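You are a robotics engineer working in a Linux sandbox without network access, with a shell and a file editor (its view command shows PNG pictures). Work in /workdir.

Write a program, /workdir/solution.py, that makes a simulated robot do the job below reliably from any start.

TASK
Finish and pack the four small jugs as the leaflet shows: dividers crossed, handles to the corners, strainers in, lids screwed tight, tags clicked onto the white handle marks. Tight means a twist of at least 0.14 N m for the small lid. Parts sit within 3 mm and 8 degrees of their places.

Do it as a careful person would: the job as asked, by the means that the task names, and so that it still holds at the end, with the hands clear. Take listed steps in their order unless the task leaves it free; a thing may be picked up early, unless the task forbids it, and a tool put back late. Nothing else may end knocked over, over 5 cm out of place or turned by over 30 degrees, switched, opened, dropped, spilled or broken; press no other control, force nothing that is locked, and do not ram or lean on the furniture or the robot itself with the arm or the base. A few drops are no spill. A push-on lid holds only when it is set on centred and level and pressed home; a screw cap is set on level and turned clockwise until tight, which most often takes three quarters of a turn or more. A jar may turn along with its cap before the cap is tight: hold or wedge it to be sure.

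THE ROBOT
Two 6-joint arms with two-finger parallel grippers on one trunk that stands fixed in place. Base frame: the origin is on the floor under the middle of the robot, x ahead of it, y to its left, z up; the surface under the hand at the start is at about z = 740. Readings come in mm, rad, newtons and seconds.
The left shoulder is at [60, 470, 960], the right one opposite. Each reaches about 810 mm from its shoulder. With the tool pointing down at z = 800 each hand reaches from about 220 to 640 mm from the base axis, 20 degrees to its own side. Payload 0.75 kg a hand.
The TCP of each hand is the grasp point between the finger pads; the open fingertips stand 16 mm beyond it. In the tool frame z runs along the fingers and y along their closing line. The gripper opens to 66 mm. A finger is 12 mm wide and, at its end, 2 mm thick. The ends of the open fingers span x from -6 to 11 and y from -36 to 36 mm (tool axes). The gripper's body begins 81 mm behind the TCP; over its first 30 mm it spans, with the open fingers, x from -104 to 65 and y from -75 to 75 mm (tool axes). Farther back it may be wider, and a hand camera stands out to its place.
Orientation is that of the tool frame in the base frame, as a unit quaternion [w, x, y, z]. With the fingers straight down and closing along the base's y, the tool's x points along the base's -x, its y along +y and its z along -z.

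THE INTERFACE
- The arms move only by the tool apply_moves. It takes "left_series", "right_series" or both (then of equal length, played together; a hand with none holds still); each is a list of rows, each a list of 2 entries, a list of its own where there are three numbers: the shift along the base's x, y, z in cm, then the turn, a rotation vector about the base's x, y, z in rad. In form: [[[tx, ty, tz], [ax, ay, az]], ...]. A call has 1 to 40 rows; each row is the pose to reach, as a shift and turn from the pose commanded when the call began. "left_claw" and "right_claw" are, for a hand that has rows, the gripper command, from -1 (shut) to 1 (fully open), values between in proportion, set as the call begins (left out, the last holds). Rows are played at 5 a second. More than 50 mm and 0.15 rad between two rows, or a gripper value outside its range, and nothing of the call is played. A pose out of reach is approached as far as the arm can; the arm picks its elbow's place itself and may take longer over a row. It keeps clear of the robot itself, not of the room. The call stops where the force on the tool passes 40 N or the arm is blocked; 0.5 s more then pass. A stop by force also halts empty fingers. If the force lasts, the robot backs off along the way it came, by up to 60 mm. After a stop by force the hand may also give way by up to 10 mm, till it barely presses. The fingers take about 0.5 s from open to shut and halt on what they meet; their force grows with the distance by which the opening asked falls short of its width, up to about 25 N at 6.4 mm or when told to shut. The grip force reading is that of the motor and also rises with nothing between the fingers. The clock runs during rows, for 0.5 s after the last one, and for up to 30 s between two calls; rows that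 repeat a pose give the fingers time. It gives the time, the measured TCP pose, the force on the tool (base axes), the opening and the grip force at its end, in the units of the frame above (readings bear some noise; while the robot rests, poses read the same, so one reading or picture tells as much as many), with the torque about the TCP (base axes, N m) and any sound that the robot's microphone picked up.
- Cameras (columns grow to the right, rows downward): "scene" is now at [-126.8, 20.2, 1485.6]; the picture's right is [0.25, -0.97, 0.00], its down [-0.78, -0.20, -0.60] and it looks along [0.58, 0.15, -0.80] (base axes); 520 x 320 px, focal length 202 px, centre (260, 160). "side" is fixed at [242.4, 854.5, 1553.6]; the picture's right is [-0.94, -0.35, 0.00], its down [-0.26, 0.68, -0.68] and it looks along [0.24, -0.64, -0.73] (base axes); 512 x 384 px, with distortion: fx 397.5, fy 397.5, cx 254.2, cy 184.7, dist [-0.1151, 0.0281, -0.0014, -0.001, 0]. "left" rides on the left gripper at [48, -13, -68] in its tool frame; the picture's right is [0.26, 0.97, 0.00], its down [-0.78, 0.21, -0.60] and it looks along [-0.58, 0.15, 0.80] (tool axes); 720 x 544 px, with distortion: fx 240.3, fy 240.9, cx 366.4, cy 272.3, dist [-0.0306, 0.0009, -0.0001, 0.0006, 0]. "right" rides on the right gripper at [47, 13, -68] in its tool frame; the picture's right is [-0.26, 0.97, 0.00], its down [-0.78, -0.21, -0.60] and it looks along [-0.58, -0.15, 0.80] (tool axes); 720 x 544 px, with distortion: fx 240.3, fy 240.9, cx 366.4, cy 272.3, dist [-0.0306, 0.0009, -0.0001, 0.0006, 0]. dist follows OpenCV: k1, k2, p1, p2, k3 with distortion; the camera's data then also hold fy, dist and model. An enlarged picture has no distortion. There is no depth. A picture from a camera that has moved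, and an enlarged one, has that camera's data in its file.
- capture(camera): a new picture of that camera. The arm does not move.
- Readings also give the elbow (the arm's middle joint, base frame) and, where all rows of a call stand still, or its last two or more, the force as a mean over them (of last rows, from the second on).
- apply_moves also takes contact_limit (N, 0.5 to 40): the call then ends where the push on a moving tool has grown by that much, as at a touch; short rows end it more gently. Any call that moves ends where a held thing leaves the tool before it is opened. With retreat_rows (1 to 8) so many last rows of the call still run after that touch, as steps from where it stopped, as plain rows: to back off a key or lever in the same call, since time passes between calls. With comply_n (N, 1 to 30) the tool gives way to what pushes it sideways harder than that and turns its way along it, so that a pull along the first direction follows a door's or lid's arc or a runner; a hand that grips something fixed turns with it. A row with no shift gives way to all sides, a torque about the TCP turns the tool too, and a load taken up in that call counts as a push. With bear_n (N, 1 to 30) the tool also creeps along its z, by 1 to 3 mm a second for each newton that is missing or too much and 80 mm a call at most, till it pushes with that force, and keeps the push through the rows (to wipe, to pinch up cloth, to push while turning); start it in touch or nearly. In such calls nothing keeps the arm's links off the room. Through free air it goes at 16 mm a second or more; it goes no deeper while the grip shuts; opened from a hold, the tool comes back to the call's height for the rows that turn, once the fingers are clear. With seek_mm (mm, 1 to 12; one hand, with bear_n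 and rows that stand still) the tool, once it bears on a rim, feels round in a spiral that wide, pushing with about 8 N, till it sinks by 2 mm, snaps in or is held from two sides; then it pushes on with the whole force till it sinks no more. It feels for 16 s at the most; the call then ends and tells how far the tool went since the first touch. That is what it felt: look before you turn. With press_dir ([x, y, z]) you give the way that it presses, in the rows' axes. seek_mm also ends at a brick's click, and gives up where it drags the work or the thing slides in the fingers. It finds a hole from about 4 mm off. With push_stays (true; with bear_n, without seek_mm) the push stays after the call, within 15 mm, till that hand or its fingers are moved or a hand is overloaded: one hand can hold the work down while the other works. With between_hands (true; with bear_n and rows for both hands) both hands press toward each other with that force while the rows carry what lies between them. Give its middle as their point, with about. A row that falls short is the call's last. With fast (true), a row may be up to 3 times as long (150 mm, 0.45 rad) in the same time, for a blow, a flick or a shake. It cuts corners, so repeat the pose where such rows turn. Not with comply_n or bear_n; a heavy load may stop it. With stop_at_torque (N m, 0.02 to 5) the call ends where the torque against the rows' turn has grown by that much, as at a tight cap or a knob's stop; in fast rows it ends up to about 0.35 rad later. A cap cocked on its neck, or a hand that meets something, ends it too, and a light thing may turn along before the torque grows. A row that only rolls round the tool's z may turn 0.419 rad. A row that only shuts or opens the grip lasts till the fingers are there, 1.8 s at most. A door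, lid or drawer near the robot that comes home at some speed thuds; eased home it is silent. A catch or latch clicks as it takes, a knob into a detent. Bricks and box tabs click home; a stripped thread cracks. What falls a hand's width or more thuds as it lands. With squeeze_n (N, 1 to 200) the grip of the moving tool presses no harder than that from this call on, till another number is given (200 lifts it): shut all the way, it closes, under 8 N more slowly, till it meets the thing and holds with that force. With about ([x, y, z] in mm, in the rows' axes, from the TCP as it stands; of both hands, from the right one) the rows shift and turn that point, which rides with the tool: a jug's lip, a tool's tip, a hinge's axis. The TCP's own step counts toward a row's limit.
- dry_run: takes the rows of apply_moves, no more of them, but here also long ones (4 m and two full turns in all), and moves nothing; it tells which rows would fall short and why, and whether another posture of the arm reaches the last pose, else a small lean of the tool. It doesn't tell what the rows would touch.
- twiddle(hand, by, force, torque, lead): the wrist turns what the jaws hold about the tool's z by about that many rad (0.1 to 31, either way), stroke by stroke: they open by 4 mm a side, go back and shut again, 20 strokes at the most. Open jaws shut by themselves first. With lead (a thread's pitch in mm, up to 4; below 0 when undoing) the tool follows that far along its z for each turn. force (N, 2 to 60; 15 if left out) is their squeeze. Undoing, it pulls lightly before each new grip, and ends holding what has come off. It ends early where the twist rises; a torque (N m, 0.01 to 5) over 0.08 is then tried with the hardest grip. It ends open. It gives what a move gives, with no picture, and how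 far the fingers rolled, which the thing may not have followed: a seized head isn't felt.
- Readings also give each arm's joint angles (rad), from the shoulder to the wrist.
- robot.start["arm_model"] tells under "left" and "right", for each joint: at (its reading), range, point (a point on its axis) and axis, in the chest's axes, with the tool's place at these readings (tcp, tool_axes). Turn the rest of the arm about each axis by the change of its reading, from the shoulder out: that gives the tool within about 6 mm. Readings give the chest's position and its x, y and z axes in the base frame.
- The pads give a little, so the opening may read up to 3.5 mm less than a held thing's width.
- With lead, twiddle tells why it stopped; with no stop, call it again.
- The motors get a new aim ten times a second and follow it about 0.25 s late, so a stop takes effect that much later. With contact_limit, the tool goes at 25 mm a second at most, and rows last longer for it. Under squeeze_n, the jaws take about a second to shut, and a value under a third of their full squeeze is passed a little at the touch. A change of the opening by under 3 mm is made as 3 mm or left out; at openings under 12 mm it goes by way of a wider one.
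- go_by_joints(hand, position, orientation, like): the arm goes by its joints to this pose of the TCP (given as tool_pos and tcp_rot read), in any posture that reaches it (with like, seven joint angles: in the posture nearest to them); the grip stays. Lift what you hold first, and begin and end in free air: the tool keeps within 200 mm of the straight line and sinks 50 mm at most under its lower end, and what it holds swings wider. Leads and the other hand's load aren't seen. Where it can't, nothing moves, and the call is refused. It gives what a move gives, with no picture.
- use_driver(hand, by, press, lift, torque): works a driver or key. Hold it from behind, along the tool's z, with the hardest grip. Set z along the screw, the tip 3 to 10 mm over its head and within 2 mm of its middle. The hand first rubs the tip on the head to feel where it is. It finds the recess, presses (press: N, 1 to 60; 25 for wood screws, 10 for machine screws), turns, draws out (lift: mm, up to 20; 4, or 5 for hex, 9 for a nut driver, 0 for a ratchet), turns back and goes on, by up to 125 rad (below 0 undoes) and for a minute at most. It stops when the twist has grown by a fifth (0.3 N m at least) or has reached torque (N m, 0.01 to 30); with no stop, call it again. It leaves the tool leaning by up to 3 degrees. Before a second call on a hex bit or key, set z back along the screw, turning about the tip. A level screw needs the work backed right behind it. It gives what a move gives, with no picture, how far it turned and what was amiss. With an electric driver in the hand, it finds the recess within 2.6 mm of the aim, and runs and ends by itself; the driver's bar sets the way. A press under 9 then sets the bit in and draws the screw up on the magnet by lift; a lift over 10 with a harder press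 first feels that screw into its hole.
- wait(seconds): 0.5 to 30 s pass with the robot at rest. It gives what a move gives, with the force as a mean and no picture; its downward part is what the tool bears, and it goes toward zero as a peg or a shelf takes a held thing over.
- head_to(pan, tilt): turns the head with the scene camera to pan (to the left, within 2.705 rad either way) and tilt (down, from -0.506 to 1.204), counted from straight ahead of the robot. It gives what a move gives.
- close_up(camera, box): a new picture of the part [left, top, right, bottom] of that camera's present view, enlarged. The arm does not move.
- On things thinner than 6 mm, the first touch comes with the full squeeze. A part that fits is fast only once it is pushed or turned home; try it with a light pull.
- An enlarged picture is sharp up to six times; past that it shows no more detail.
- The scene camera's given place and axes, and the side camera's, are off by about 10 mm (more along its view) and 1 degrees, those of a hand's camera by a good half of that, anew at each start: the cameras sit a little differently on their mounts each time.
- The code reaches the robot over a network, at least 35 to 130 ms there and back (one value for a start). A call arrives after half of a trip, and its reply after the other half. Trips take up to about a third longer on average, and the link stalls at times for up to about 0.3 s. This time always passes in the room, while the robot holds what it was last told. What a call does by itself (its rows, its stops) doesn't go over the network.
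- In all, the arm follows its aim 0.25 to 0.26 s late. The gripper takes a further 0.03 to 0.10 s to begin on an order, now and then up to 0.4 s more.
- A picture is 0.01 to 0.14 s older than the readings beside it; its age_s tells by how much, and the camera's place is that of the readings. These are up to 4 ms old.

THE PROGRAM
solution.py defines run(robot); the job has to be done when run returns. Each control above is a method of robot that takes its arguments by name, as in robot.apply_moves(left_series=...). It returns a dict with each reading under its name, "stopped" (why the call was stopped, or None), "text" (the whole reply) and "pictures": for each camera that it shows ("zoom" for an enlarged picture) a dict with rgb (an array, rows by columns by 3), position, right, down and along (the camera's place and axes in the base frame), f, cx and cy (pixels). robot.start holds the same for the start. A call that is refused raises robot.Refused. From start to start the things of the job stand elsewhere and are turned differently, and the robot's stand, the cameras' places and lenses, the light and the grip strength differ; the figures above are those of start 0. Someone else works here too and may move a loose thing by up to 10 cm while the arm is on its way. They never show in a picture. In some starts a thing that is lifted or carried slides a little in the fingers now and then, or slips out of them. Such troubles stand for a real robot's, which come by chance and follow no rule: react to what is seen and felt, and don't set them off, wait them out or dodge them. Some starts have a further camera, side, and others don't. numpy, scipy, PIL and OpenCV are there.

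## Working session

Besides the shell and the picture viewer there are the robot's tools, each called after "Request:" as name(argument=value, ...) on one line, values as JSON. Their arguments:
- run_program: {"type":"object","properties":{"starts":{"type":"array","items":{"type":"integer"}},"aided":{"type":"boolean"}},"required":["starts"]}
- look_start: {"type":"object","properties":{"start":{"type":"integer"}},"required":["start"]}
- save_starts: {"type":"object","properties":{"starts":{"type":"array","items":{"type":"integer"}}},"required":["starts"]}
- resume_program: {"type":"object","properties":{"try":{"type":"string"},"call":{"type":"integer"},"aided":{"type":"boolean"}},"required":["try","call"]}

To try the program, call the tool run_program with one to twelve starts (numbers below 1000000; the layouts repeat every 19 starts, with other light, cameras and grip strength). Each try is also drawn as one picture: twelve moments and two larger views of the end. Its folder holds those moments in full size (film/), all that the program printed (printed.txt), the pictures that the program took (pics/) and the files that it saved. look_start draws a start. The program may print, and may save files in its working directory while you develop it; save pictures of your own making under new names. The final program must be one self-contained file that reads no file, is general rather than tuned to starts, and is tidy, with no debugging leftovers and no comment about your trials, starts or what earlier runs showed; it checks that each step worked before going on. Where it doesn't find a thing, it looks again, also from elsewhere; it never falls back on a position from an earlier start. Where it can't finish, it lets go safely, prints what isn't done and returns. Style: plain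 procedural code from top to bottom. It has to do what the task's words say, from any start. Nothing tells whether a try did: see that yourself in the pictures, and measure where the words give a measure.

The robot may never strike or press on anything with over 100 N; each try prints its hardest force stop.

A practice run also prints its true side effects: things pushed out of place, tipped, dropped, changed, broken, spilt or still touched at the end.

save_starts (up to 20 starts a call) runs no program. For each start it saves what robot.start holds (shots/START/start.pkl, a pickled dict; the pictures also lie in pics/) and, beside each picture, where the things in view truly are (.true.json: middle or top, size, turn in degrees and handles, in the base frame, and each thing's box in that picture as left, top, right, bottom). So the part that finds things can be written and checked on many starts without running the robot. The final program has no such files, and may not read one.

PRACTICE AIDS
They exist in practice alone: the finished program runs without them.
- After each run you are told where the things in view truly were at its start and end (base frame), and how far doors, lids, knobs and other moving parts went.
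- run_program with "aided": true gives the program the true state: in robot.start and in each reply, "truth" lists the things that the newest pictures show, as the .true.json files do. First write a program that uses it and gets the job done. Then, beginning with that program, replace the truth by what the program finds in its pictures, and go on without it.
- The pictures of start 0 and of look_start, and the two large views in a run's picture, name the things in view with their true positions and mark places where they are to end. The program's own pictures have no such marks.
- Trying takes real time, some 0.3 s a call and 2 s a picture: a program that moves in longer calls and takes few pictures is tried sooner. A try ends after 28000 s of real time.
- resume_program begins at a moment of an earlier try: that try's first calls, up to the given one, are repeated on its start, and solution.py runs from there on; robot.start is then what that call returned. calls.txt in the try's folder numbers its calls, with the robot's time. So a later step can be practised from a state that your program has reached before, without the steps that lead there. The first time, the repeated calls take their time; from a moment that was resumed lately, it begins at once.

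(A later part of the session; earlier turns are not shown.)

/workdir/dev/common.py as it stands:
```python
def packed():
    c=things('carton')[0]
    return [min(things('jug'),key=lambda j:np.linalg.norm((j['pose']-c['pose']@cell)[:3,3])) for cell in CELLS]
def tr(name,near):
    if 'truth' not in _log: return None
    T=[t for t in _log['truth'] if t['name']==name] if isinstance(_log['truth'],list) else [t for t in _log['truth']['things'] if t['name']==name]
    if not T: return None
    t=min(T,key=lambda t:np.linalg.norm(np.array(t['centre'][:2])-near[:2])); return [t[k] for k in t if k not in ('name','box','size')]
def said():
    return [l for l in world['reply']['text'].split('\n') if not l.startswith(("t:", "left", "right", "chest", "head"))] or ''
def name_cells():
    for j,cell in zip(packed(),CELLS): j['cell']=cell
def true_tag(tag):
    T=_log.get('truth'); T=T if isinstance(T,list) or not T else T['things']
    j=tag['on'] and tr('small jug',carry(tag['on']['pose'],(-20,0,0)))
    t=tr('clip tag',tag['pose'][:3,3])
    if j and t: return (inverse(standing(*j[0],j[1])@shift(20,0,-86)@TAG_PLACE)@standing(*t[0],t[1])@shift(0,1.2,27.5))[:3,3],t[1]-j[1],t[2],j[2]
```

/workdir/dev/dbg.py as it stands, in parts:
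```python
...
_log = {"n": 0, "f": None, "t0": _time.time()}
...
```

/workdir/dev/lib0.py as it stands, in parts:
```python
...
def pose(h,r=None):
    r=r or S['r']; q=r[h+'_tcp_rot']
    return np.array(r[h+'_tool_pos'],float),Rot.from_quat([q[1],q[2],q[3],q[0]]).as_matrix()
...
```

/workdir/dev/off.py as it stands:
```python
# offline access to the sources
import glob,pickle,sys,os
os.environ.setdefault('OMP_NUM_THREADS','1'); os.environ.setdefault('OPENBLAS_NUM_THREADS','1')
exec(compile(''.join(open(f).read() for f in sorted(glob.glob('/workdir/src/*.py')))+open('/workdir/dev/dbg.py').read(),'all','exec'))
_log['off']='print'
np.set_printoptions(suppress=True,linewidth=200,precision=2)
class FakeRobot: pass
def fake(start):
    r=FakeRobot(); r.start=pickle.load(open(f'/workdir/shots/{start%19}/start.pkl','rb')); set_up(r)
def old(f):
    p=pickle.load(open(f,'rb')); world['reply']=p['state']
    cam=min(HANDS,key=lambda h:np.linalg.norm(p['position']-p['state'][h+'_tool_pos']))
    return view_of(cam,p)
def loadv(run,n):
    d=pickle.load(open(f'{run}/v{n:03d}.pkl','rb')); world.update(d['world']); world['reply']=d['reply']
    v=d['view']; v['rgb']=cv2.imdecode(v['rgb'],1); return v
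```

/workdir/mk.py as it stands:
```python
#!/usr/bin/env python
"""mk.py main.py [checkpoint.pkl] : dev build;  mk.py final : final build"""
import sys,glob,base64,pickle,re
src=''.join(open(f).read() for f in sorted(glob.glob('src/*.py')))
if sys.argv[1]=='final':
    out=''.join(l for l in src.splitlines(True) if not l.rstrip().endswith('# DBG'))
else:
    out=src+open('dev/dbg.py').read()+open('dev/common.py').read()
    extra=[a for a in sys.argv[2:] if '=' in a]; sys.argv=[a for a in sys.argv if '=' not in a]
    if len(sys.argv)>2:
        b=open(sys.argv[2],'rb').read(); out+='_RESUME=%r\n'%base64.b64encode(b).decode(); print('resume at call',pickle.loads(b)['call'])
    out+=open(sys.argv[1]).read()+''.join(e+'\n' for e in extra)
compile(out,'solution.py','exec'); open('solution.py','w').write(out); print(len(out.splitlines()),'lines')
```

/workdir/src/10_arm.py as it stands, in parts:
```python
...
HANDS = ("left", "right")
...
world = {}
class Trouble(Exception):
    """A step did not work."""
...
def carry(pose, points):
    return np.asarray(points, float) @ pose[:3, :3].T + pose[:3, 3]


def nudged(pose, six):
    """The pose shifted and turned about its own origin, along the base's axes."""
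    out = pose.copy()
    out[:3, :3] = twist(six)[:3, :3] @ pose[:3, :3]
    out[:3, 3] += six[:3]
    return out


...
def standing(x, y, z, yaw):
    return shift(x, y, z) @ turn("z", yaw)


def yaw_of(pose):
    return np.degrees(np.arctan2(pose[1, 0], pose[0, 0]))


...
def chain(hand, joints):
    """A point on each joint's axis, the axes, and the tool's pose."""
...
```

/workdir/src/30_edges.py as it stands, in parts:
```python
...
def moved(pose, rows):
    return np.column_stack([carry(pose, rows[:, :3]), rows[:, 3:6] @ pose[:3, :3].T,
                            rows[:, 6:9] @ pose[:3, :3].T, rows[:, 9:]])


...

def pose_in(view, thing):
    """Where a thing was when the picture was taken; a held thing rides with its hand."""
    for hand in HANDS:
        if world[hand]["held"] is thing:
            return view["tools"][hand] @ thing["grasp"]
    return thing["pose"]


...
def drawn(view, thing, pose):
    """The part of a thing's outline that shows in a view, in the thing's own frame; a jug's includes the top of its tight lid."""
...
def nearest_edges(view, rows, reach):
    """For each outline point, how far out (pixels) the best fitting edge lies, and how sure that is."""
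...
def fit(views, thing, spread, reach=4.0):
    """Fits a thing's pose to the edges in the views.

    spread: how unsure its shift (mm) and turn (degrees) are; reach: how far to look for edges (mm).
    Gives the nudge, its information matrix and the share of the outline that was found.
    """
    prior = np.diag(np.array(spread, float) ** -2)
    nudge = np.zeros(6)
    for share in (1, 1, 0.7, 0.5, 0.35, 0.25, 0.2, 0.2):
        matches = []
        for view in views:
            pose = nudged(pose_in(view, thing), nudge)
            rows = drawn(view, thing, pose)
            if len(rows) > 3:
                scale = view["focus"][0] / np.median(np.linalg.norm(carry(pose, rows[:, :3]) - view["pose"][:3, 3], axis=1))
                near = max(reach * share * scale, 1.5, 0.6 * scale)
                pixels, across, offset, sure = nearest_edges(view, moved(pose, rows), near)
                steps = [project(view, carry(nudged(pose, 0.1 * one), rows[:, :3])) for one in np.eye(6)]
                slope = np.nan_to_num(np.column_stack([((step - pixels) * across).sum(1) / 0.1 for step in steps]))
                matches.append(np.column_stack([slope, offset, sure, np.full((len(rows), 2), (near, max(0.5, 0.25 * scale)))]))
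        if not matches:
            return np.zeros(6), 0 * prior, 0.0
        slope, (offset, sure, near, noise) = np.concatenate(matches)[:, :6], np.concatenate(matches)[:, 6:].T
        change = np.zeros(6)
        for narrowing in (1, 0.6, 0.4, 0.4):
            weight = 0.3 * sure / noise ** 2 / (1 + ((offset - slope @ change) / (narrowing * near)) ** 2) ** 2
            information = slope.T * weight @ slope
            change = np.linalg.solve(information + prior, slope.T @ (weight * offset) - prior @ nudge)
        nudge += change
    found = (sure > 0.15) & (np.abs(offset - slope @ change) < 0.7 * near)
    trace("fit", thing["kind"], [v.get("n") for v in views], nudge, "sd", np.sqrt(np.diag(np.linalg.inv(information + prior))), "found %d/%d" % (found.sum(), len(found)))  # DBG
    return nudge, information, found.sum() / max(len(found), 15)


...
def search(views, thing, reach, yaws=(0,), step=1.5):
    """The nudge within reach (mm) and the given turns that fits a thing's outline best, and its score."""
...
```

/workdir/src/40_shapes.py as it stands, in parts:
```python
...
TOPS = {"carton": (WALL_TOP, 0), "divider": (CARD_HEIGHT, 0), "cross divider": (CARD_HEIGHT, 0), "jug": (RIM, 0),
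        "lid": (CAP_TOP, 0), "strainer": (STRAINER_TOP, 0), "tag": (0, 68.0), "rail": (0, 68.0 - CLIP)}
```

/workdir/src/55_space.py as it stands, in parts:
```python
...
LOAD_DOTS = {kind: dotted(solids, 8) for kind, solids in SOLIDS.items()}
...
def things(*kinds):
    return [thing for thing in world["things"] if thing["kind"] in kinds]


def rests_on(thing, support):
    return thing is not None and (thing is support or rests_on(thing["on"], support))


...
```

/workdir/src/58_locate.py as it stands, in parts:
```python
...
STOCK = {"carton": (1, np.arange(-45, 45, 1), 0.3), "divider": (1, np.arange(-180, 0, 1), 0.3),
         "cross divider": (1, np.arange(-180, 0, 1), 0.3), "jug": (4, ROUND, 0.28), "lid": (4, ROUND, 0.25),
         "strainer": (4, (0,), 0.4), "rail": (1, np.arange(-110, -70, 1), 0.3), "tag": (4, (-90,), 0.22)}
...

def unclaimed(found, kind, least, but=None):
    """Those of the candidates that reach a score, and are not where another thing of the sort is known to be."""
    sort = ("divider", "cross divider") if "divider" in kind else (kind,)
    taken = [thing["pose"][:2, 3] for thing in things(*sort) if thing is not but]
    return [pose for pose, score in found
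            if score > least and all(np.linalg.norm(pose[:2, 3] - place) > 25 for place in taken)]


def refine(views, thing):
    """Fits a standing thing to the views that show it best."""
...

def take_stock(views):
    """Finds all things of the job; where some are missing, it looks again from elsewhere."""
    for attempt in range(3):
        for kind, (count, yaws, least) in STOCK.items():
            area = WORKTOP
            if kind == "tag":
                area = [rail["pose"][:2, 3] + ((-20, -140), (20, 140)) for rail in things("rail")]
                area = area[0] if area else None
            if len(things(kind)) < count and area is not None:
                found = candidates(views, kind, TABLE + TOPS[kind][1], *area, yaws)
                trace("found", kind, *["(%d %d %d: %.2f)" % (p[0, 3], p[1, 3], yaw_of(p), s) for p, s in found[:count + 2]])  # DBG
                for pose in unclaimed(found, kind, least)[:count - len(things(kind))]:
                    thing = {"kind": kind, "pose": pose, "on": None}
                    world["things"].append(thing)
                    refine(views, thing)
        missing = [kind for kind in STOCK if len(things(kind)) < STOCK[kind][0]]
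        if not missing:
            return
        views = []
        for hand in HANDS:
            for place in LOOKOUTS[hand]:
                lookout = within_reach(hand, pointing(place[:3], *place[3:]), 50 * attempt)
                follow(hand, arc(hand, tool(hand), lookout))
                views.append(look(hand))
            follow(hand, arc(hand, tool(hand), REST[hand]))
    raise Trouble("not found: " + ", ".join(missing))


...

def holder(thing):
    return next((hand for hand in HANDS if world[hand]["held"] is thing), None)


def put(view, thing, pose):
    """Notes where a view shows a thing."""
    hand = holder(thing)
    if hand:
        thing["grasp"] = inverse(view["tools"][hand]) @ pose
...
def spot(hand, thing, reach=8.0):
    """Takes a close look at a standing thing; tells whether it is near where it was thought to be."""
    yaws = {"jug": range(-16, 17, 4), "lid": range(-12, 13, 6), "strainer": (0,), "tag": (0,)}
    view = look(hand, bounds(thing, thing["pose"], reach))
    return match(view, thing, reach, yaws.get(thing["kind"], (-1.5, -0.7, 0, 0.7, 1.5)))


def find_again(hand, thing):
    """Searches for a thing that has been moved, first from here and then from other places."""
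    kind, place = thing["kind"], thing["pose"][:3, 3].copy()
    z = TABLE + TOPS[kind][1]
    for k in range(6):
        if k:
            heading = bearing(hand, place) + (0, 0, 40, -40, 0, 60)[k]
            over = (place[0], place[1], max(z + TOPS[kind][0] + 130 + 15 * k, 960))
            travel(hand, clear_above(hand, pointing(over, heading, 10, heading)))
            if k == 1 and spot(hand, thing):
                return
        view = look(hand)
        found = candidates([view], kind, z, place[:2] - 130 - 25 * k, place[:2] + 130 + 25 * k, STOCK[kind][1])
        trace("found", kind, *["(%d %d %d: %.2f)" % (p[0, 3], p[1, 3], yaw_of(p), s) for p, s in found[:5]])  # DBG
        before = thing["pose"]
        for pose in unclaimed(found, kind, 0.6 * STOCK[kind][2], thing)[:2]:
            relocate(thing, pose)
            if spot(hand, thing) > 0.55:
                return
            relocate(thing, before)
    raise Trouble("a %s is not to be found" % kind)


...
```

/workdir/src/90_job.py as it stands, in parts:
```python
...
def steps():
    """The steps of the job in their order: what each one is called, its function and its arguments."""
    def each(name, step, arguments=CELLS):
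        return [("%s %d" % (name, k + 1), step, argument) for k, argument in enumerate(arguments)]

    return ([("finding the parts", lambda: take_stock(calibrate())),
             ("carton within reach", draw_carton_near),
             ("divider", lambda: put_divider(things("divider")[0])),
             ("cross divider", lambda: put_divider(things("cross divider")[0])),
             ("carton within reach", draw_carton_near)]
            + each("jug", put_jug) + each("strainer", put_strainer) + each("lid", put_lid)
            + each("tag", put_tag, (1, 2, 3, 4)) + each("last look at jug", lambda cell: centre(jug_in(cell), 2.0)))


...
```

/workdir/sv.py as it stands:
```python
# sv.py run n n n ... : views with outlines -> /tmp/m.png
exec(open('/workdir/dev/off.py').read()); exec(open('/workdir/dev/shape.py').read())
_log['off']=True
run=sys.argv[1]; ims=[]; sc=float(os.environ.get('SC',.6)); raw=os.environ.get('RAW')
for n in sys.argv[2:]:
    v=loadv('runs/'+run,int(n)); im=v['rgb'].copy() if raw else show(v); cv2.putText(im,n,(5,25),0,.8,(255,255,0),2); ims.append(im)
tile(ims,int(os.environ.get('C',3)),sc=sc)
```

```bash
cd /workdir && grep -E " found (div|cross|cart)|arms" runs/058_start29/log.txt | head -5 | cut -c1-200; for d in runs/05[3-8]_*; do grep -m2 -E " found (div|cross)" $d/log.txt | sed 's/^[0-9.]* found//; s/divider//' | tr '\n' ' '; echo ${d:5}; done | grep divider -v | grep '(' | cut -c1-220; SC=0.62 python sv.py 058_start29 13 15 21 36 39 46
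```

```text
65.9 arms 1441 1836 [ 0.1   0.13 -0.3  -2.01 -1.12  2.13  0.04  0.03 -0.07  0.17  0.11  0.11 -0.21  0.16 -0.08 -1.26  1.24 -2.39  0.   -0.01  0.01 -0.01 -0.01 -0.02] 0.01
65.9 found carton (500 202 3: 0.66) (540 206 3: 0.34) (496 242 3: 0.33)
65.9 found divider (620 -128 -92: 0.40) (520 -126 -90: 0.34) (618 -170 -92: 0.34)
65.9 found cross divider (620 -124 -92: 0.61) (618 -172 -92: 0.38) (622 -84 -92: 0.35)
205.4 found cross divider (656 -286 0: 0.17) (536 -204 -89: 0.15) (628 -212 -91: 0.15) (626 -254 -91: 0.13) (630 -166 -90: 0.13)
  (522 -68 -89: 0.65) (608 -104 -85: 0.43) (352 206 -90: 0.41)  cross  (608 -106 -85: 0.62) (522 -68 -89: 0.43) (352 206 -90: 0.39) 053_start1
  (532 -110 -90: 0.54) (620 -82 -86: 0.41) (378 202 -90: 0.39)  cross  (620 -80 -88: 0.53) (532 -114 -90: 0.45) (532 -156 -90: 0.38) 053_start14
  (524 -86 -90: 0.56) (610 -114 -89: 0.36) (608 -74 -89: 0.31)  cross  (610 -114 -89: 0.57) (524 -84 -90: 0.35) (610 -158 -89: 0.34) 053_start16
  (518 -104 -90: 0.60) (602 -68 -86: 0.41) (516 -64 -89: 0.36)  cross  (602 -68 -86: 0.58) (518 -104 -90: 0.45) (518 -150 -90: 0.39) 053_start17
  (528 -44 -86: 0.50) (602 -86 -90: 0.35) (600 -22 -90: 0.32)  cross  (602 -86 -90: 0.52) (528 -44 -86: 0.34) (600 -22 -90: 0.33) 053_start18
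  (520 -94 -86: 0.65) (624 -90 -91: 0.39) (518 -54 -86: 0.35)  cross  (624 -92 -91: 0.63) (520 -94 -86: 0.48) (522 -134 -86: 0.38) 053_start2
  (532 -108 -89: 0.64) (642 -118 -90: 0.43) (642 -160 -90: 0.35)  cross  (642 -116 -90: 0.64) (532 -108 -89: 0.45) (642 -164 -90: 0.39) 053_start7
  (532 -118 -89: 0.46) (646 -66 -85: 0.34) (346 206 -90: 0.31)  cross  (646 -66 -85: 0.49) (348 232 -90: 0.34) (532 -118 -89: 0.33) 053_start9
  (532 -94 -90: 0.60) (616 -82 -98: 0.39) (364 190 -90: 0.38)  cross  (616 -78 -98: 0.51) (532 -94 -90: 0.46) (532 -140 -90: 0.38) 055_start19
  (520 -94 -86: 0.61) (624 -90 -91: 0.39) (518 -54 -86: 0.35)  cross  (624 -90 -91: 0.58) (520 -94 -86: 0.46) (522 -138 -86: 0.37) 055_start21
  (532 -102 -90: 0.68) (616 -118 -88: 0.43) (532 -60 -90: 0.38)  cross  (616 -116 -88: 0.61) (532 -102 -90: 0.51) (532 -60 -90: 0.41) 055_start22
  (528 -92 -90: 0.54) (354 218 -90: 0.42) (612 -94 -94: 0.40)  cross  (612 -92 -94: 0.56) (528 -92 -90: 0.40) (354 218 -90: 0.39) 055_start23
  (522 -78 -91: 0.57) (612 -104 -85: 0.42) (608 -64 -84: 0.35)  cross  (612 -102 -85: 0.60) (614 -142 -85: 0.38) (608 -60 -84: 0.37) 055_start25
  (526 -110 -89: 0.51) (602 -90 -90: 0.38) (338 202 -89: 0.34)  cross  (602 -90 -90: 0.56) (526 -110 -89: 0.39) (602 -132 -90: 0.34) 055_start27
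  (520 -94 -90: 0.68) (598 -100 -89: 0.41) (520 -46 -90: 0.37)  cross  (598 -100 -89: 0.58) (520 -94 -90: 0.50) (520 -142 -90: 0.41) 055_start34
  (528 -44 -86: 0.54) (602 -86 -90: 0.37) (600 -22 -90: 0.32)  cross  (602 -86 -90: 0.52) (528 -42 -86: 0.37) (602 -140 -90: 0.34) 055_start37
  (620 -128 -92: 0.40) (520 -126 -90: 0.34) (618 -170 -92: 0.34)  cross  (620 -124 -92: 0.61) (618 -172 -92: 0.38) (622 -84 -92: 0.35) 058_start29
  (518 -62 -90: 0.48) (632 -92 -92: 0.38) (630 -132 -92: 0.33)  cross  (632 -86 -92: 0.53) (518 -60 -90: 0.41) (570 244 -90: 0.38) 058_start30
  (526 -120 -91: 0.58) (664 -78 -90: 0.34) (528 -80 -91: 0.33)  cross  (664 -78 -91: 0.53) (526 -120 -91: 0.44) (528 -80 -91: 0.34) 058_start31
  (524 -82 -90: 0.64) (606 -110 -89: 0.43) (330 212 -90: 0.37)  cross  (606 -108 -89: 0.61) (606 -66 -90: 0.38) (606 -150 -90: 0.37) 058_start32
  (532 -92 -90: 0.59) (364 190 -90: 0.39) (616 -80 -98: 0.37)  cross  (616 -78 -98: 0.50) (532 -94 -90: 0.47) (364 210 -90: 0.38) 058_start38
  (520 -94 -86: 0.64) (624 -90 -91: 0.42) (518 -54 -86: 0.35)  cross  (624 -92 -91: 0.64) (520 -94 -86: 0.48) (522 -134 -86: 0.38) 058_start40
  (524 -110 -89: 0.51) (600 -90 -90: 0.39) (600 -36 -90: 0.33)  cross  (600 -90 -90: 0.56) (524 -110 -89: 0.40) (598 -132 -90: 0.35) 058_start46
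  (528 -44 -86: 0.56) (602 -86 -90: 0.37) (602 -128 -90: 0.33)  cross  (602 -86 -90: 0.53) (528 -42 -86: 0.38) (602 -130 -90: 0.36) 058_start56
```

View /tmp/m.png

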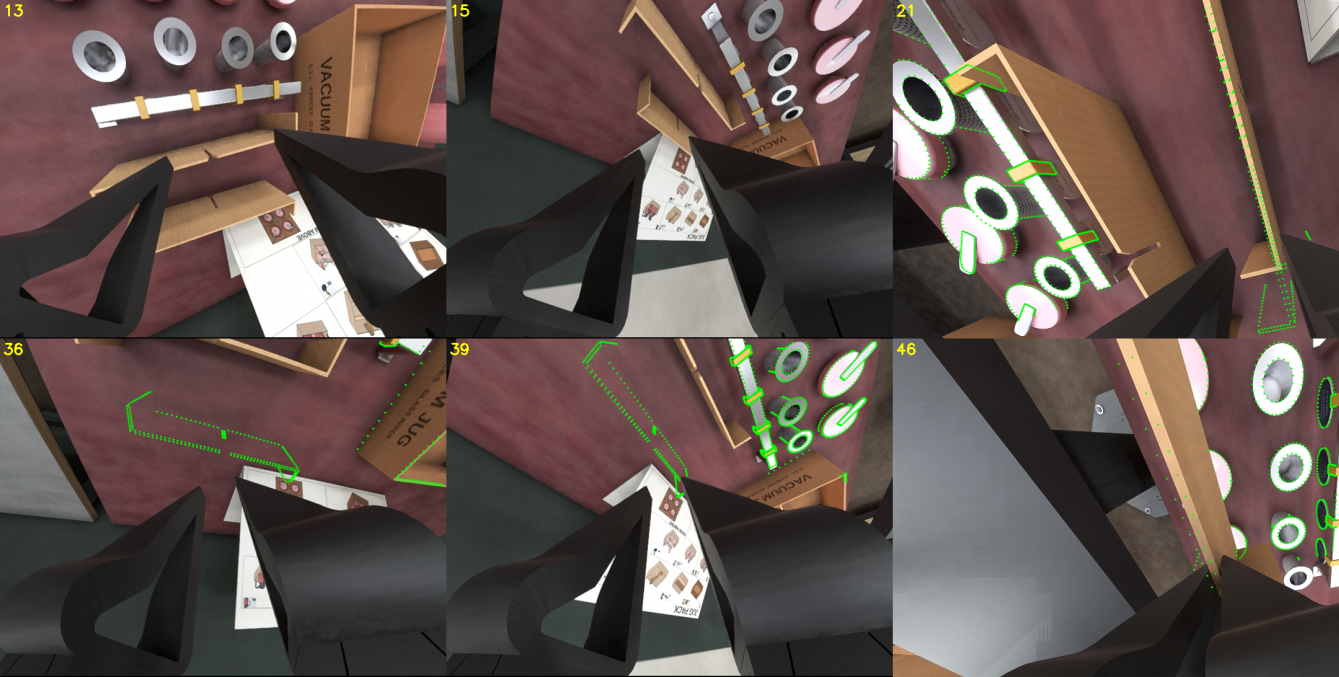

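```bash
cd /workdir && cat dev/stock.py dev/found.py dev/off.py | head -70; RAW=1 SC=0.45 C=4 python sv.py 058_start29 1 2 4 11 12 14 16 17
```

```text
exec(open('dev/off.py').read())
import time
run=sys.argv[1]; _log['off']=True
vs=[loadv('runs/'+run,n) for n in range(1,16)]
d=pickle.load(open('runs/%s/cp_s01.pkl'%run,'rb')); world.update(d['world']); world['reply']=d['reply']
for v in vs:
    h=v['camera']; v['tools'][h]=chain(h,v['joints']+world[h]['zero'])[2]; v['pose']=v['tools'][h]@world[h]['mount']
world['things']=[]; t=time.time()
take_stock(vs); print(time.time()-t)
for t in world['things']: print(t['kind'],t['pose'][:3,3].round(1),round(yaw_of(t['pose']),1),'dz %.1f'%(t['pose'][2,3]-TABLE-TOPS[t['kind']][1]))
import resource; print('peak MB',resource.getrusage(resource.RUSAGE_SELF).ru_maxrss/1024)
# found.py RUN kind views : outline after the match, green found, red not
exec(open('/workdir/dev/off.py').read()); exec(open('/workdir/dev/shape.py').read())
_log['off']=True
ims=[]
for a in sys.argv[2:]:
    run,n=a.split(':'); n=int(n); kind=sys.argv[1].replace("_"," ")
    v=loadv('runs/'+run,n); c=v['size']/2
    t=min(things(kind),key=lambda t:np.nan_to_num(np.linalg.norm(project(v,carry(t['pose'],[(0,0,TOPS[kind][0]*.8)]))[0]-c),nan=1e9)); look=lambda *a:v
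    on=None
    for l in open(f'runs/{run}/log.txt',errors='ignore'):
        w=l.split()
        if len(w)>2 and w[1]=='view': on=int(w[2])
        if on==n and ' match '+kind in l:
            p0=np.array(l.split('[')[1].split(']')[0].split(),float); t=min(things(kind),key=lambda t:np.linalg.norm(t['pose'][:3,3]-p0))
    f=spot(v['camera'],t); rows=moved(t['pose'],drawn(v,t,t['pose']))
    scale=v['focus'][0]/np.median(np.linalg.norm(rows[:,:3]-v['pose'][:3,3],axis=1)); near=max(1.5,.6*scale)
    px,ac,off,sure=nearest_edges(v,rows,near); ok=(sure>.15)&(np.abs(off)<.7*near)
    im=v['rgb'].copy()
    for p,o in zip(px,ok): cv2.circle(im,tuple(int(x) for x in p*16),24,(0,255,0) if o else (0,80,255),-1,cv2.LINE_AA,4)
    cv2.putText(im,'%s %.2f'%(a[4:],f),(5,25),0,.8,(255,255,0),2); ims.append(im)
tile(ims,int(os.environ.get('C',3)),sc=float(os.environ.get('SC',.75)))
# offline access to the sources
import glob,pickle,sys,os
os.environ.setdefault('OMP_NUM_THREADS','1'); os.environ.setdefault('OPENBLAS_NUM_THREADS','1')
exec(compile(''.join(open(f).read() for f in sorted(glob.glob('/workdir/src/*.py')))+open('/workdir/dev/dbg.py').read(),'all','exec'))
_log['off']='print'
np.set_printoptions(suppress=True,linewidth=200,precision=2)
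class FakeRobot: pass
def fake(start):
    r=FakeRobot(); r.start=pickle.load(open(f'/workdir/shots/{start%19}/start.pkl','rb')); set_up(r)
def old(f):
    p=pickle.load(open(f,'rb')); world['reply']=p['state']
    cam=min(HANDS,key=lambda h:np.linalg.norm(p['position']-p['state'][h+'_tool_pos']))
    return view_of(cam,p)
def loadv(run,n):
    d=pickle.load(open(f'{run}/v{n:03d}.pkl','rb')); world.update(d['world']); world['reply']=d['reply']
    v=d['view']; v['rgb']=cv2.imdecode(v['rgb'],1); return v
```

View /tmp/m.png

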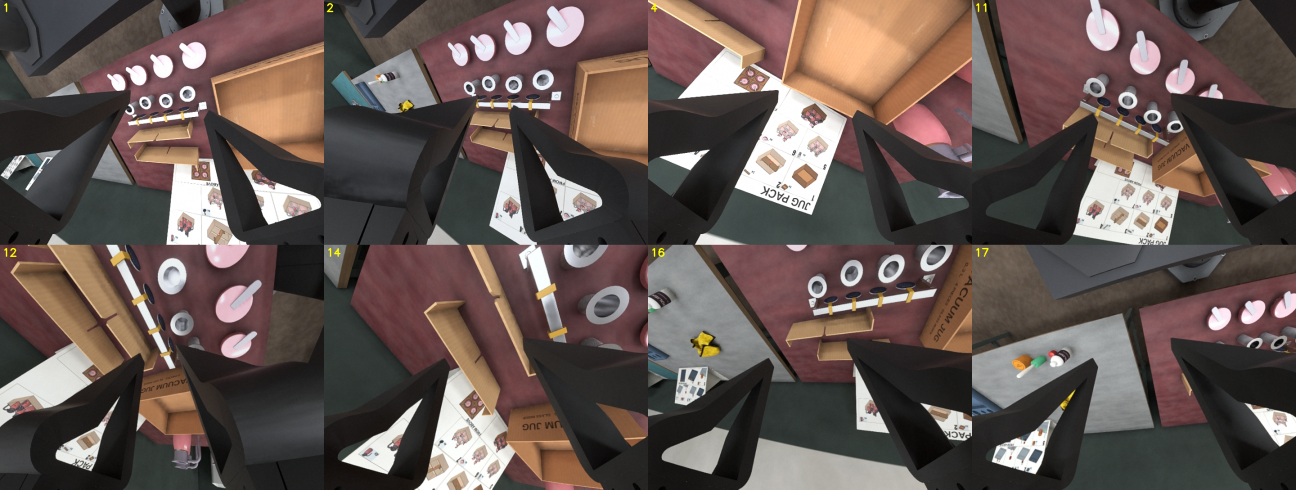

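```bash
cd /workdir && cat > dev/t_ends.py <<'E'
exec(open('/workdir/dev/off.py').read()); _log['off']=True
for run in sys.argv[1:]:
    on=None; out=[]; st=0
    for l in open(f'{run}/log.txt',errors='ignore'):
        w=l.split()
        if len(w)>2 and w[1]=='view': on=int(w[2])
        if len(w)>2 and w[1]=='STEP': st=int(w[2])
        if st>3: break
        for kind in ('divider','cross divider'):
            if ' match '+kind in l:
                v=loadv(run,on); t=things(kind)[0]; look=lambda *a:v
                f=spot(v['camera'],t); P=pose_in(v,t); r=drawn(v,t,P); rows=moved(P,r)
                if len(rows)<4: continue
                scale=v['focus'][0]/np.median(np.linalg.norm(rows[:,:3]-v['pose'][:3,3],axis=1)); near=max(1.5,.6*scale)
                px,ac,off,sure=nearest_edges(v,rows,near); ok=(sure>.15)&(np.abs(off)<.7*near); e=np.abs(r[:,3])<.5
                out.append('%s%d:%.2f %d/%d'%('H' if holder(t) else 'C' if t['on'] else '',on,f,ok[e].sum(),e.sum()))
    print(run[5:],' | '.join(out))
E
python dev/t_ends.py runs/058_* runs/055_* runs/053_start{1,9,14,16}
```

```text
058_start29 21:0.75 4/21 | 22:0.89 2/9 | H24:0.65 18/61 | H25:0.65 19/61 | C32:0.62 14/61 | 33:0.00 4/67 | 35:0.00 4/96 | 37:0.00 20/61 | 38:0.00 21/105 | 40:0.49 4/52 | 41:0.66 10/55 | 42:0.49 2/35 | 43:0.66 14/39 | 44:0.60 21/63 | 45:0.68 15/40 | H47:0.64 1/25 | H48:0.63 4/27
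058_start30 18:0.92 28/34 | 19:0.89 14/21 | H21:0.88 50/61 | H22:0.96 57/61 | C29:0.94 54/61 | 30:0.88 71/92 | 31:0.90 77/92 | H33:0.89 20/29 | H34:0.86 15/25 | C43:0.87 8/18
058_start31 21:1.00 37/37 | 22:0.97 18/20 | H24:0.95 57/61 | H25:0.95 56/61 | C32:0.94 53/61 | 33:0.99 55/55 | 34:0.99 55/55 | H36:0.90 21/28 | H37:0.81 18/32 | C46:0.93 12/17
058_start32 18:0.98 12/13 | 19:1.00 14/14 | H21:0.94 56/61 | H22:0.94 54/61 | C29:0.90 49/61 | 30:0.99 65/67 | 31:1.00 56/56 | H33:0.86 15/26 | H34:0.81 14/29 | C43:0.99 12/13
058_start38 21:0.95 33/37 | 22:1.00 21/21 | H24:0.92 56/61 | H25:0.91 53/61 | C32:0.93 53/61 | 33:0.96 82/92 | 34:0.96 73/82 | H36:0.89 20/29 | H37:0.88 20/29 | C46:0.88 9/18
058_start40 24:0.99 32/33 | 25:1.00 21/22 | H27:0.64 22/61 | H28:0.65 27/61 | C35:0.93 53/61 | 36:0.96 86/92 | 37:0.99 84/87 | H39:0.80 12/30 | H40:0.82 14/29 | C49:0.88 11/21
058_start46 18:0.97 32/34 | 19:1.00 20/20 | H21:0.95 57/61 | H22:0.93 56/61 | C29:0.94 54/61 | 30:0.94 80/92 | 31:0.97 59/65 | H33:0.78 10/26 | H34:0.73 9/27 | C43:0.93 13/18
058_start56 24:0.99 41/42 | 25:0.98 21/22 | H27:0.95 57/61 | H28:0.91 54/61 | C35:0.93 54/61 | 36:0.99 88/92 | 37:0.99 64/65 | H39:0.84 19/30 | H40:0.85 16/28 | C49:0.88 11/20
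055_start19 19:0.97 22/24 | 20:1.00 19/19 | H22:0.95 57/61 | H23:0.94 56/61 | C30:0.93 53/61 | 31:0.93 79/91 | 32:0.94 56/64 | H34:0.89 20/29 | H35:0.86 18/29 | H36:0.70 9/30 | H37:0.65 8/34
055_start21 22:0.99 33/34 | 23:1.00 22/22 | H25:0.92 56/61 | H26:0.93 56/61 | C33:0.93 52/61 | 34:0.95 72/85 | 35:0.97 59/64 | H37:0.86 15/28 | H38:0.83 15/29
055_start22 16:0.99 33/34 | 17:0.98 21/22 | H19:0.91 39/46 | H20:0.92 54/61 | C27:0.94 54/61 | 28:0.99 67/68 | 29:1.00 56/56 | H31:0.89 17/27 | H32:0.89 20/29 | C39:0.95 14/18
055_start23 19:0.99 29/30 | 20:0.98 17/18 | H22:0.94 56/61 | H23:0.94 56/61 | C30:0.93 52/61 | 31:0.87 70/92 | 32:0.92 53/66 | H34:0.82 11/27 | H35:0.89 21/30 | C42:0.88 8/17
055_start25 16:0.99 32/32 | 17:1.00 22/22 | H19:0.90 46/57 | H20:0.91 49/61 | C27:0.94 47/54 | 28:1.00 63/63 | 29:1.00 55/55 | H31:0.88 24/33 | H32:0.93 28/33 | C39:0.91 21/29
055_start27 32:0.99 30/31 | 33:1.00 19/19 | H35:0.74 43/61 | H36:0.87 46/61 | C43:0.92 52/61 | 44:0.95 84/92 | 45:0.93 56/66 | H47:0.86 22/33 | H48:0.87 23/34
055_start34 71:0.97 30/31 | 72:0.98 19/20 | H74:0.90 49/61 | H75:0.92 53/61 | C82:0.94 54/61 | 83:1.00 65/66 | 84:0.00 0/55 | 86:0.00 3/73 | 88:0.97 95/106 | 89:0.97 61/65 | 90:0.97 38/41 | H92:0.85 15/25 | H93:0.82 13/27 | C100:0.87 3/12
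055_start37 
053_start1 19:0.99 24/25 | 20:0.98 20/21 | H22:0.97 58/61 | H23:0.95 56/61 | C30:0.93 53/61 | 31:1.00 64/64 | 32:1.00 56/56 | H34:0.85 20/33 | H35:0.81 18/33 | C42:1.00 12/12
053_start9 19:1.00 28/28 | 20:1.00 15/16 | H22:0.92 53/61 | H23:0.92 54/61 | C30:0.94 53/61 | 31:1.00 65/66 | 32:0.99 55/55 | H34:0.88 20/30 | H35:0.89 20/29 | C42:0.95 18/22
053_start14 35:1.00 37/37 | 36:0.98 19/20 | H38:0.93 55/61 | H39:0.93 55/61 | C46:0.94 53/61 | 47:0.85 97/106 | 48:0.89 41/55 | H50:0.85 16/29 | H51:0.89 20/29 | C58:0.99 20/20
053_start16 35:0.99 36/37 | 36:1.00 21/21 | H38:0.95 55/58 | H39:0.95 58/61 | C46:0.92 51/61 | 47:0.99 65/67 | 48:0.99 56/56 | H50:0.84 22/35 | H51:0.83 20/34 | C58:1.00 15/15 | C59:0.90 21/30 | C60:0.89 18/27 | C63:0.90 20/29
```

```bash
cd /workdir && python - <<'E'
import glob,re,collections
D=collections.defaultdict(list)
for f in glob.glob('runs/05[3-8]_*/log.txt'):
    for l in open(f,errors='ignore'):
        if 'STEP 1 ' in l: break
        m=re.search(r' fit ([a-z ]+) \[.*found (\d+)/(\d+)',l)
        if m: D[m[1]].append(round(int(m[2])/max(15,int(m[3])),2))
for k,v in D.items(): print(k,len(v),sorted(v)[:10],sorted(v)[len(v)//2])
E
grep -c "STEP 0" runs/058*/log.txt | head -1; for d in runs/05[3-8]_*; do echo -n "$(awk '/STEP 1 /{exit} / view /{n++} END{print n}' $d/log.txt) "; done
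```

```text
fingers 54 [0.89, 0.9, 0.9, 0.9, 0.91, 0.91, 0.91, 0.91, 0.92, 0.93] 0.95
carton 42 [0.68, 0.8, 0.86, 0.86, 0.87, 0.88, 0.88, 0.89, 0.89, 0.9] 0.94
divider 24 [0.63, 0.76, 0.79, 0.8, 0.82, 0.83, 0.83, 0.83, 0.85, 0.85] 0.86
cross divider 48 [0.21, 0.23, 0.39, 0.39, 0.4, 0.4, 0.49, 0.62, 0.63, 0.63] 0.8
jug 217 [0.12, 0.14, 0.18, 0.22, 0.22, 0.24, 0.27, 0.28, 0.3, 0.34] 0.77
lid 165 [0.43, 0.49, 0.49, 0.53, 0.53, 0.54, 0.54, 0.54, 0.55, 0.55] 0.74
strainer 96 [0.64, 0.65, 0.66, 0.7, 0.75, 0.76, 0.76, 0.76, 0.76, 0.77] 0.88
rail 28 [0.67, 0.71, 0.71, 0.75, 0.79, 0.79, 0.8, 0.8, 0.81, 0.82] 0.83
tag 131 [0.53, 0.54, 0.58, 0.61, 0.63, 0.65, 0.66, 0.66, 0.66, 0.67] 0.76
runs/058_start29/log.txt:1
15 31 31 31 15 15 15 15 68 15 15 15 15 15 31 70 117 16 55 17 17 17 17 17 17 17 17 
```

```bash
cd /workdir && python - <<'E'
p='src/30_edges.py'; s=open(p).read()
s=s.replace('''    Gives the nudge, its information matrix and the share of the outline that was found.
    """''','''    Gives the nudge, its information matrix and the share of the outline that was found; of a loose divider's ends, if less.
    """''')
s=s.replace('''                matches.append(np.column_stack([slope, offset, sure, np.full((len(rows), 2), (near, max(0.5, 0.25 * scale)))]))''','''                sizes = np.full((len(rows), 2), (near, max(0.5, 0.25 * scale)))
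                matches.append(np.column_stack([slope, offset, sure, sizes, np.abs(rows[:, 3]) < 0.5]))''')
s=s.replace('''slope, (offset, sure, near, noise) =''','''slope, (offset, sure, near, noise, crosswise) =''')
s=s.replace('''    return nudge, information, found.sum() / max(len(found), 15)
''','''    share = found.sum() / max(len(found), 15)
    if "divider" in thing["kind"] and thing["on"] is None and not holder(thing):
        share = min(share, found @ crosswise / max(crosswise.sum(), 10))
    return nudge, information, share
''')
s=s.replace('''def pose_in(view, thing):
    """Where a thing was when the picture was taken; a held thing rides with its hand."""
    for hand in HANDS:
        if world[hand]["held"] is thing:
            return view["tools"][hand] @ thing["grasp"]
    return thing["pose"]
''','''def holder(thing):
    return next((hand for hand in HANDS if world[hand]["held"] is thing), None)


def pose_in(view, thing):
    """Where a thing was when the picture was taken; a held thing rides with its hand."""
    return view["tools"][holder(thing)] @ thing["grasp"] if holder(thing) else thing["pose"]
''')
s=s.replace("for share in (1, 1, 0.7, 0.5, 0.35, 0.25, 0.2, 0.2):","for part in (1, 1, 0.7, 0.5, 0.35, 0.25, 0.2, 0.2):").replace("max(reach * share * scale,","max(reach * part * scale,")
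open(p,'w').write(s)
p='src/58_locate.py'; s=open(p).read()
s=s.replace('''def holder(thing):
    return next((hand for hand in HANDS if world[hand]["held"] is thing), None)


''','')
i=s.index('def unclaimed'); j=s.index('def take_stock')
s=s[:i]+'''def vacant(kind, pose, but=None):
    """Whether the top of a kind at this pose is clear of the other things that are known."""
    top = carry(pose, (0, 0, TOPS[kind][0]))
    return all(np.linalg.norm(carry(thing["pose"], LOAD_DOTS[thing["kind"]]) - top, axis=1).min() > 20
               for thing in world["things"] if thing["kind"] != "rail" and not rests_on(thing, but))


def note(views, kind, pose):
    """Fits a standing thing to the views that show it best, and adds it to the known ones; a divider must fit well."""
    thing = {"kind": kind, "pose": pose, "on": None}
    best = sorted(views, key=lambda view: len(drawn(view, thing, pose)) / np.linalg.norm((view["pose"] - pose)[:3, 3]))
    nudge, _, found = fit(best[-5:], thing, (3, 3, 3, 0.1, 0.1, 3), 4)
    trace("note", kind, pose[:3, 3], float(found))  # DBG
    if found > 0.45 or "divider" not in kind:
        thing["pose"] = standing(*nudged(pose, nudge)[:3, 3], yaw_of(nudged(pose, nudge)))
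        world["things"].append(thing)


'''+s[j:]
s=s.replace('''                for pose in unclaimed(found, kind, least)[:count - len(things(kind))]:
                    thing = {"kind": kind, "pose": pose, "on": None}
                    world["things"].append(thing)
                    refine(views, thing)
''','''                for pose, score in found:
                    if score > least and len(things(kind)) < count and vacant(kind, pose):
                        note(views, kind, pose)
''')
s=s.replace('''        for pose in unclaimed(found, kind, 0.6 * STOCK[kind][2], thing)[:2]:''','''        for pose in [pose for pose, score in found if score > 0.6 * STOCK[kind][2] and vacant(kind, pose, thing)][:2]:''')
open(p,'w').write(s)
E
grep -n "unclaimed\|refine" src/*.py dev/full.py dev/common.py
cat > dev/stock.py <<'E'
exec(open('dev/off.py').read())
import time
for run in sys.argv[1:]:
    _log['off']=True
    vs=[loadv('runs/'+run,n) for n in range(1,18)]
    d=pickle.load(open('runs/%s/cp_s01.pkl'%run,'rb')); world.update(d['world']); world['reply']=d['reply']
    for v in vs:
        h=v['camera']; v['tools'][h]=chain(h,v['joints']+world[h]['zero'])[2]; v['pose']=v['tools'][h]@world[h]['mount']
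    old=world['things']; world['things']=[]; t=time.time(); notes=[]
    trace=lambda *a: notes.append('%s(%d %d %.2f)'%(a[1][:5],a[2][0],a[2][1],a[3])) if a[0]=='note' else None
    def follow(*a,**k): raise Trouble('would look again')
    try: take_stock(vs)
    except Trouble as e: print(e,[k for k in STOCK if len(things(k))<STOCK[k][0]])
    print(run,'%.0fs'%(time.time()-t),*notes)
    for t in world['things']:
        dd=min(np.linalg.norm(o['pose'][:3,3]-t['pose'][:3,3]) for o in old if o['kind']==t['kind'])
        if dd>1.5: print('   differs',t['kind'],t['pose'][:3,3].round(1),round(yaw_of(t['pose']),1),round(dd,1))
E
python dev/stock.py 058_start29 058_start30 058_start38 058_start56
```

```text
058_start29 29s carto(500 202 0.93) divid(620 -128 0.20) divid(520 -126 0.48) cross(620 -124 0.86) jug(574 438 0.84) jug(402 560 0.92) jug(616 578 0.84) jug(406 416 0.92) lid(316 -52 0.85) lid(316 -140 0.82) lid(316 -228 0.79) lid(318 36 0.82) strai(404 6 0.93) strai(410 -60 0.93) strai(400 -132 0.93) strai(410 -204 0.90) rail(460 -102 0.83) tag(459 -127 0.81) tag(461 -19 0.74) tag(459 -181 0.81) tag(461 -73 0.78)
   differs divider [ 521.8 -125.2  740.2] -89.0 99.8
   differs cross divider [ 621.1 -124.7  739.7] -93.0 48.2
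058_start30 31s carto(444 250 0.95) divid(518 -62 0.76) cross(632 -86 0.75) jug(574 612 0.72) jug(378 578 0.91) jug(546 458 0.79) jug(382 440 0.91) lid(316 -48 0.56) lid(318 -136 0.65) lid(316 42 0.68) lid(430 -296 0.66) strai(324 -230 0.78) strai(396 -58 0.79) strai(408 -148 0.85) strai(398 6 0.76) rail(460 -96 0.84) tag(459 -122 0.81) tag(459 -176 0.78) tag(459 -68 0.73) tag(459 -14 0.71)
058_start38 25s carto(488 192 0.68) divid(532 -92 0.78) cross(616 -78 0.80) jug(654 576 0.70) jug(376 530 0.85) jug(586 422 0.69) jug(404 408 0.85) lid(314 -50 0.63) lid(314 -138 0.56) lid(314 38 0.43) lid(312 -276 0.54) strai(404 -60 0.91) strai(402 24 0.86) strai(408 -134 0.92) strai(510 -264 0.90) rail(456 -100 0.79) tag(457 -16 0.70) tag(457 -124 0.77) tag(457 -70 0.74) tag(455 -178 0.75)
058_start56 32s carto(496 222 0.88) divid(528 -44 0.92) cross(602 -86 0.86) jug(616 434 0.85) jug(382 578 0.88) jug(668 570 0.77) jug(356 422 0.89) lid(316 -46 0.85) lid(318 -134 0.77) lid(314 44 0.84) lid(318 -222 0.70) strai(408 -36 0.90) strai(410 -238 0.87) strai(408 -144 0.91) strai(330 136 0.85) rail(460 -92 0.85) tag(459 -9 0.76) tag(461 -173 0.75) tag(461 -63 0.78) tag(461 -117 0.79)
```

```bash
cd /workdir && cat > dev/t_cross.py <<'E'
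import pickle,sys,glob,re,numpy as np
def T_of(f):
    d=pickle.load(open(f,'rb')); T=d['reply'].get('truth') or []; return d,(T if isinstance(T,list) else T['things'])
for run in sys.argv[1:]:
    L=open(run+'/log.txt',errors='ignore').read().split('\n'); st=0; last={}; meas={}
    for l in L:
        w=l.split()
        if len(w)>2 and w[1]=='STEP': st=int(w[2])
        if len(w)>2 and w[1]=='view': last[st]=int(w[2])
        if ' OFF ' in l and 'divider' in l: meas[st]=np.array(l.split('[')[1].split(']')[0].split(),float)[:2]
    out=[]
    for s in (2,3,8,16,24):
        if s not in last: continue
        d,T=T_of('%s/v%03d.pkl'%(run,last[s]))
        c=[t for t in T if t['name']=='display carton']; D=[t for t in T if t['name']=='card divider']
        if not c: continue
        o=' '.join('(%d %d %d°)'%(*(np.array(t['centre'][:2])-c[0]['centre'][:2]),(t['yaw']-c[0]['yaw']+45)%90-45) for t in D if np.hypot(*(np.array(t['centre'][:2])-c[0]['centre'][:2]))<30)
        if s in meas:
            t=[x for x in d['world']['things'] if x['kind']==('divider','cross divider')[s-2]][0]; o+=' m%s'%(t['cell'][:2,:2]@meas[s]).round(1)
        out.append('%d: %s'%(s,o))
    if out: print(run[5:],' | '.join(out))
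E
python dev/t_cross.py runs/05[0358]_*
```

```text
050_start1 2: (0 -1 0°) m[ 0.1 -0.5] | 3: (0 1 0°) (0 0 0°) m[0.6 0. ] | 8: (0 1 0°) (0 0 0°)
050_start14 2: (0 -1 0°) m[-0.2 -1.1] | 3: (-1 1 -1°) (-1 1 -1°) m[-0.7  1. ]
050_start15 2: (1 0 0°) m[0.7 0.6] | 3: (0 -1 0°) (1 0 -1°) m[0.8 0.1] | 8: (0 -1 0°) (1 0 -1°) | 16: (1 2 0°) (1 2 -1°) | 24: (0 2 0°) (1 2 -1°)
050_start16 2: (0 0 -1°) m[ 0.7 -0.5] | 3: (0 -1 0°) (0 0 0°) m[-0.8  0.4] | 8: (0 -1 0°) (0 0 0°) | 16: (-1 0 -1°) (-1 -1 0°)
050_start2 2: (1 0 0°) m[0.6 1.1] | 8: (0 0 0°) (0 0 0°) | 16: (0 2 0°) (0 2 3°)
050_start4 2: (0 0 0°) m[ 0.6 -0.2] | 3: (0 0 -1°) (1 -1 0°) m[ 0.7 -0.5] | 8: (0 0 -1°) (1 -1 0°) | 16: (0 -1 0°) (1 -1 0°) | 24: (-1 0 0°) (0 0 0°)
050_start7 2: (-1 1 1°) m[-0.1  0.2] | 3: 
050_start9 2: (-1 0 0°) m[-1.6  0.6] | 3: (-1 0 0°) (0 0 0°) m[0.3 0.5] | 8: (-1 0 0°) (0 0 0°)
053_start1 2: (-1 -2 0°) m[-0.2 -1.8] | 3: (1 -1 0°) (2 -1 0°) m[ 1.9 -0.4] | 8: (1 -1 0°) (2 -1 0°) | 16: (1 0 -1°) (2 0 0°) | 24: (0 0 -1°) (1 0 0°)
053_start14 2: (0 -1 0°) m[ 0.  -1.9] | 3: (-1 0 0°) (0 0 0°) m[1.2 0.1] | 8: (-1 0 0°) (0 0 0°) | 16: (0 0 0°) (1 0 -1°) | 24: (0 0 0°) (1 0 -1°)
053_start16 2: (0 1 0°) m[0.2 0.8] | 3: (0 1 0°) (0 0 0°) m[-0.7  0.4] | 8: (0 1 0°) (0 0 0°) | 16: (-1 0 -1°) (-1 0 0°) | 24: (-1 0 -1°) (-1 0 0°)
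053_start17 2: (-1 -1 0°) m[-0.9 -1.8] | 3: (0 1 0°) (0 1 0°) m[1.  0.7] | 8: (0 1 0°) (0 1 0°) | 16: (0 1 0°) (1 2 0°) | 24: (0 1 0°) (1 2 0°)
053_start18 2: (1 -2 0°) m[ 1.1 -1.4] | 3: (0 -1 0°) (0 -1 0°) m[ 0.1 -0.7] | 8: (0 -1 0°) (0 -1 0°)
053_start2 2: (2 -2 1°) m[ 1.9 -1.3] | 3: (1 0 0°) (1 1 0°) m[1.6 1.4] | 8: (1 0 0°) (1 1 0°) | 16: (1 1 0°) (2 1 0°)
053_start7 2: (1 1 0°) m[0.4 0.6] | 3: (0 -1 0°) (0 -1 0°) m[ 0.5 -0.5] | 16: (0 -1 -1°) (1 -1 0°) | 24: (0 -1 -1°) (1 -1 0°)
053_start9 2: (1 -1 0°) m[ 0.3 -1.8] | 3: (0 -2 -1°) (1 -2 -1°) m[ 0.8 -1.9] | 8: (0 -2 -1°) (1 -2 -1°) | 16: (0 -1 -1°) (1 -2 -1°) | 24: (0 -1 -1°) (1 -2 -1°)
055_start19 2: (2 -1 0°) m[ 1.4 -0.3] | 3: 
055_start21 2: (0 0 -1°) m[ 0.9 -0.3] | 3: (14 0 1°) (0 -10 -3°)
055_start22 2: (-2 -1 -1°) m[-1.7 -1. ] | 3: (1 1 0°) (1 1 0°) m[-0.4  1.2] | 8: (1 1 0°) (1 1 0°) | 16: (0 1 0°) (-1 2 -3°) | 24: (0 1 0°) (-1 2 -3°)
055_start23 2: (2 0 0°) m[ 1.2 -0. ] | 3: (-1 1 0°) (0 1 0°) m[0.1 1. ] | 8: (-1 1 0°) (0 1 0°) | 16: (0 1 -1°) (0 1 0°)
055_start25 2: (-2 0 0°) m[-2.3 -0.3] | 3: (-1 -1 0°) (0 -2 -1°) m[ 0.  -1.1] | 8: (-1 -1 0°) (0 -2 -1°) | 16: (-1 -1 0°) (-1 -1 0°) | 24: (-1 -1 0°) (-1 -1 0°)
055_start27 2: (1 0 1°) m[ 0.7 -1.2] | 3: (11 1 2°) (-4 5 -2°)
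055_start34 2: (1 0 0°) m[ 1.1 -0.2] | 3: (0 -1 0°) (1 -1 -1°) m[ 2.1 -0.4] | 8: (0 -1 0°) (1 -1 -1°) | 16: (1 0 0°) (1 1 1°) | 24: (1 0 0°) (1 1 1°)
058_start29 2: (0 -1 0°) m[ 0.  -0.5] | 3: (-4 -4 1°) (19 2 0°)
058_start30 3: (1 1 0°) (1 1 0°) m[1.2 1.1] | 8: (1 1 0°) (1 1 0°) | 16: (1 1 0°) (1 1 0°) | 24: (0 0 0°) (1 1 0°)
058_start31 3: (0 0 -1°) (0 0 0°) m[0.1 0.8] | 8: (0 0 -1°) (0 0 0°) | 16: (0 0 -1°) (0 1 0°) | 24: (0 0 -1°) (0 1 0°)
058_start32 8: (0 1 0°) (1 1 0°) | 16: (0 0 -1°) (1 0 0°) | 24: (0 0 -1°) (1 0 0°)
058_start38 2: (0 -2 1°) m[-0.  -1.4] | 3: (0 2 0°) (1 1 0°) m[1.5 1.9] | 8: (0 2 0°) (1 1 0°) | 16: (-2 2 2°) (-1 2 0°) | 24: (-2 2 2°) (-1 2 0°)
058_start40 2: (0 0 0°) m[ 0.3 -1.2] | 3: (1 0 0°) (1 1 0°) m[1.5 1.4] | 8: (1 0 0°) (1 1 0°) | 16: (1 1 0°) (1 1 0°) | 24: (1 1 0°) (1 1 0°)
058_start46 2: (0 0 0°) m[ 0.1 -1.6] | 8: (0 0 0°) (0 0 0°) | 16: (1 1 0°) (0 1 0°) | 24: (1 1 0°) (0 1 0°)
058_start56 2: (0 0 0°) m[-0.2  0.4] | 3: (0 0 0°) (-1 0 1°) m[0.  0.6] | 8: (0 0 0°) (-1 0 1°) | 16: (0 0 0°) (0 0 0°) | 24: (0 0 0°) (0 0 0°)
```

```bash
cd /workdir && sed -i 's/centre(jug_in(cell), 2.0)))/centre(jug_in(cell), 1.6)))/' src/90_job.py && grep -n "1.6" src/90_job.py; python mk.py dev/full.py '_LIMIT=9000'
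```

```text
77:            + each("tag", put_tag, (1, 2, 3, 4)) + each("last look at jug", lambda cell: centre(jug_in(cell), 1.6)))
2344 lines
```

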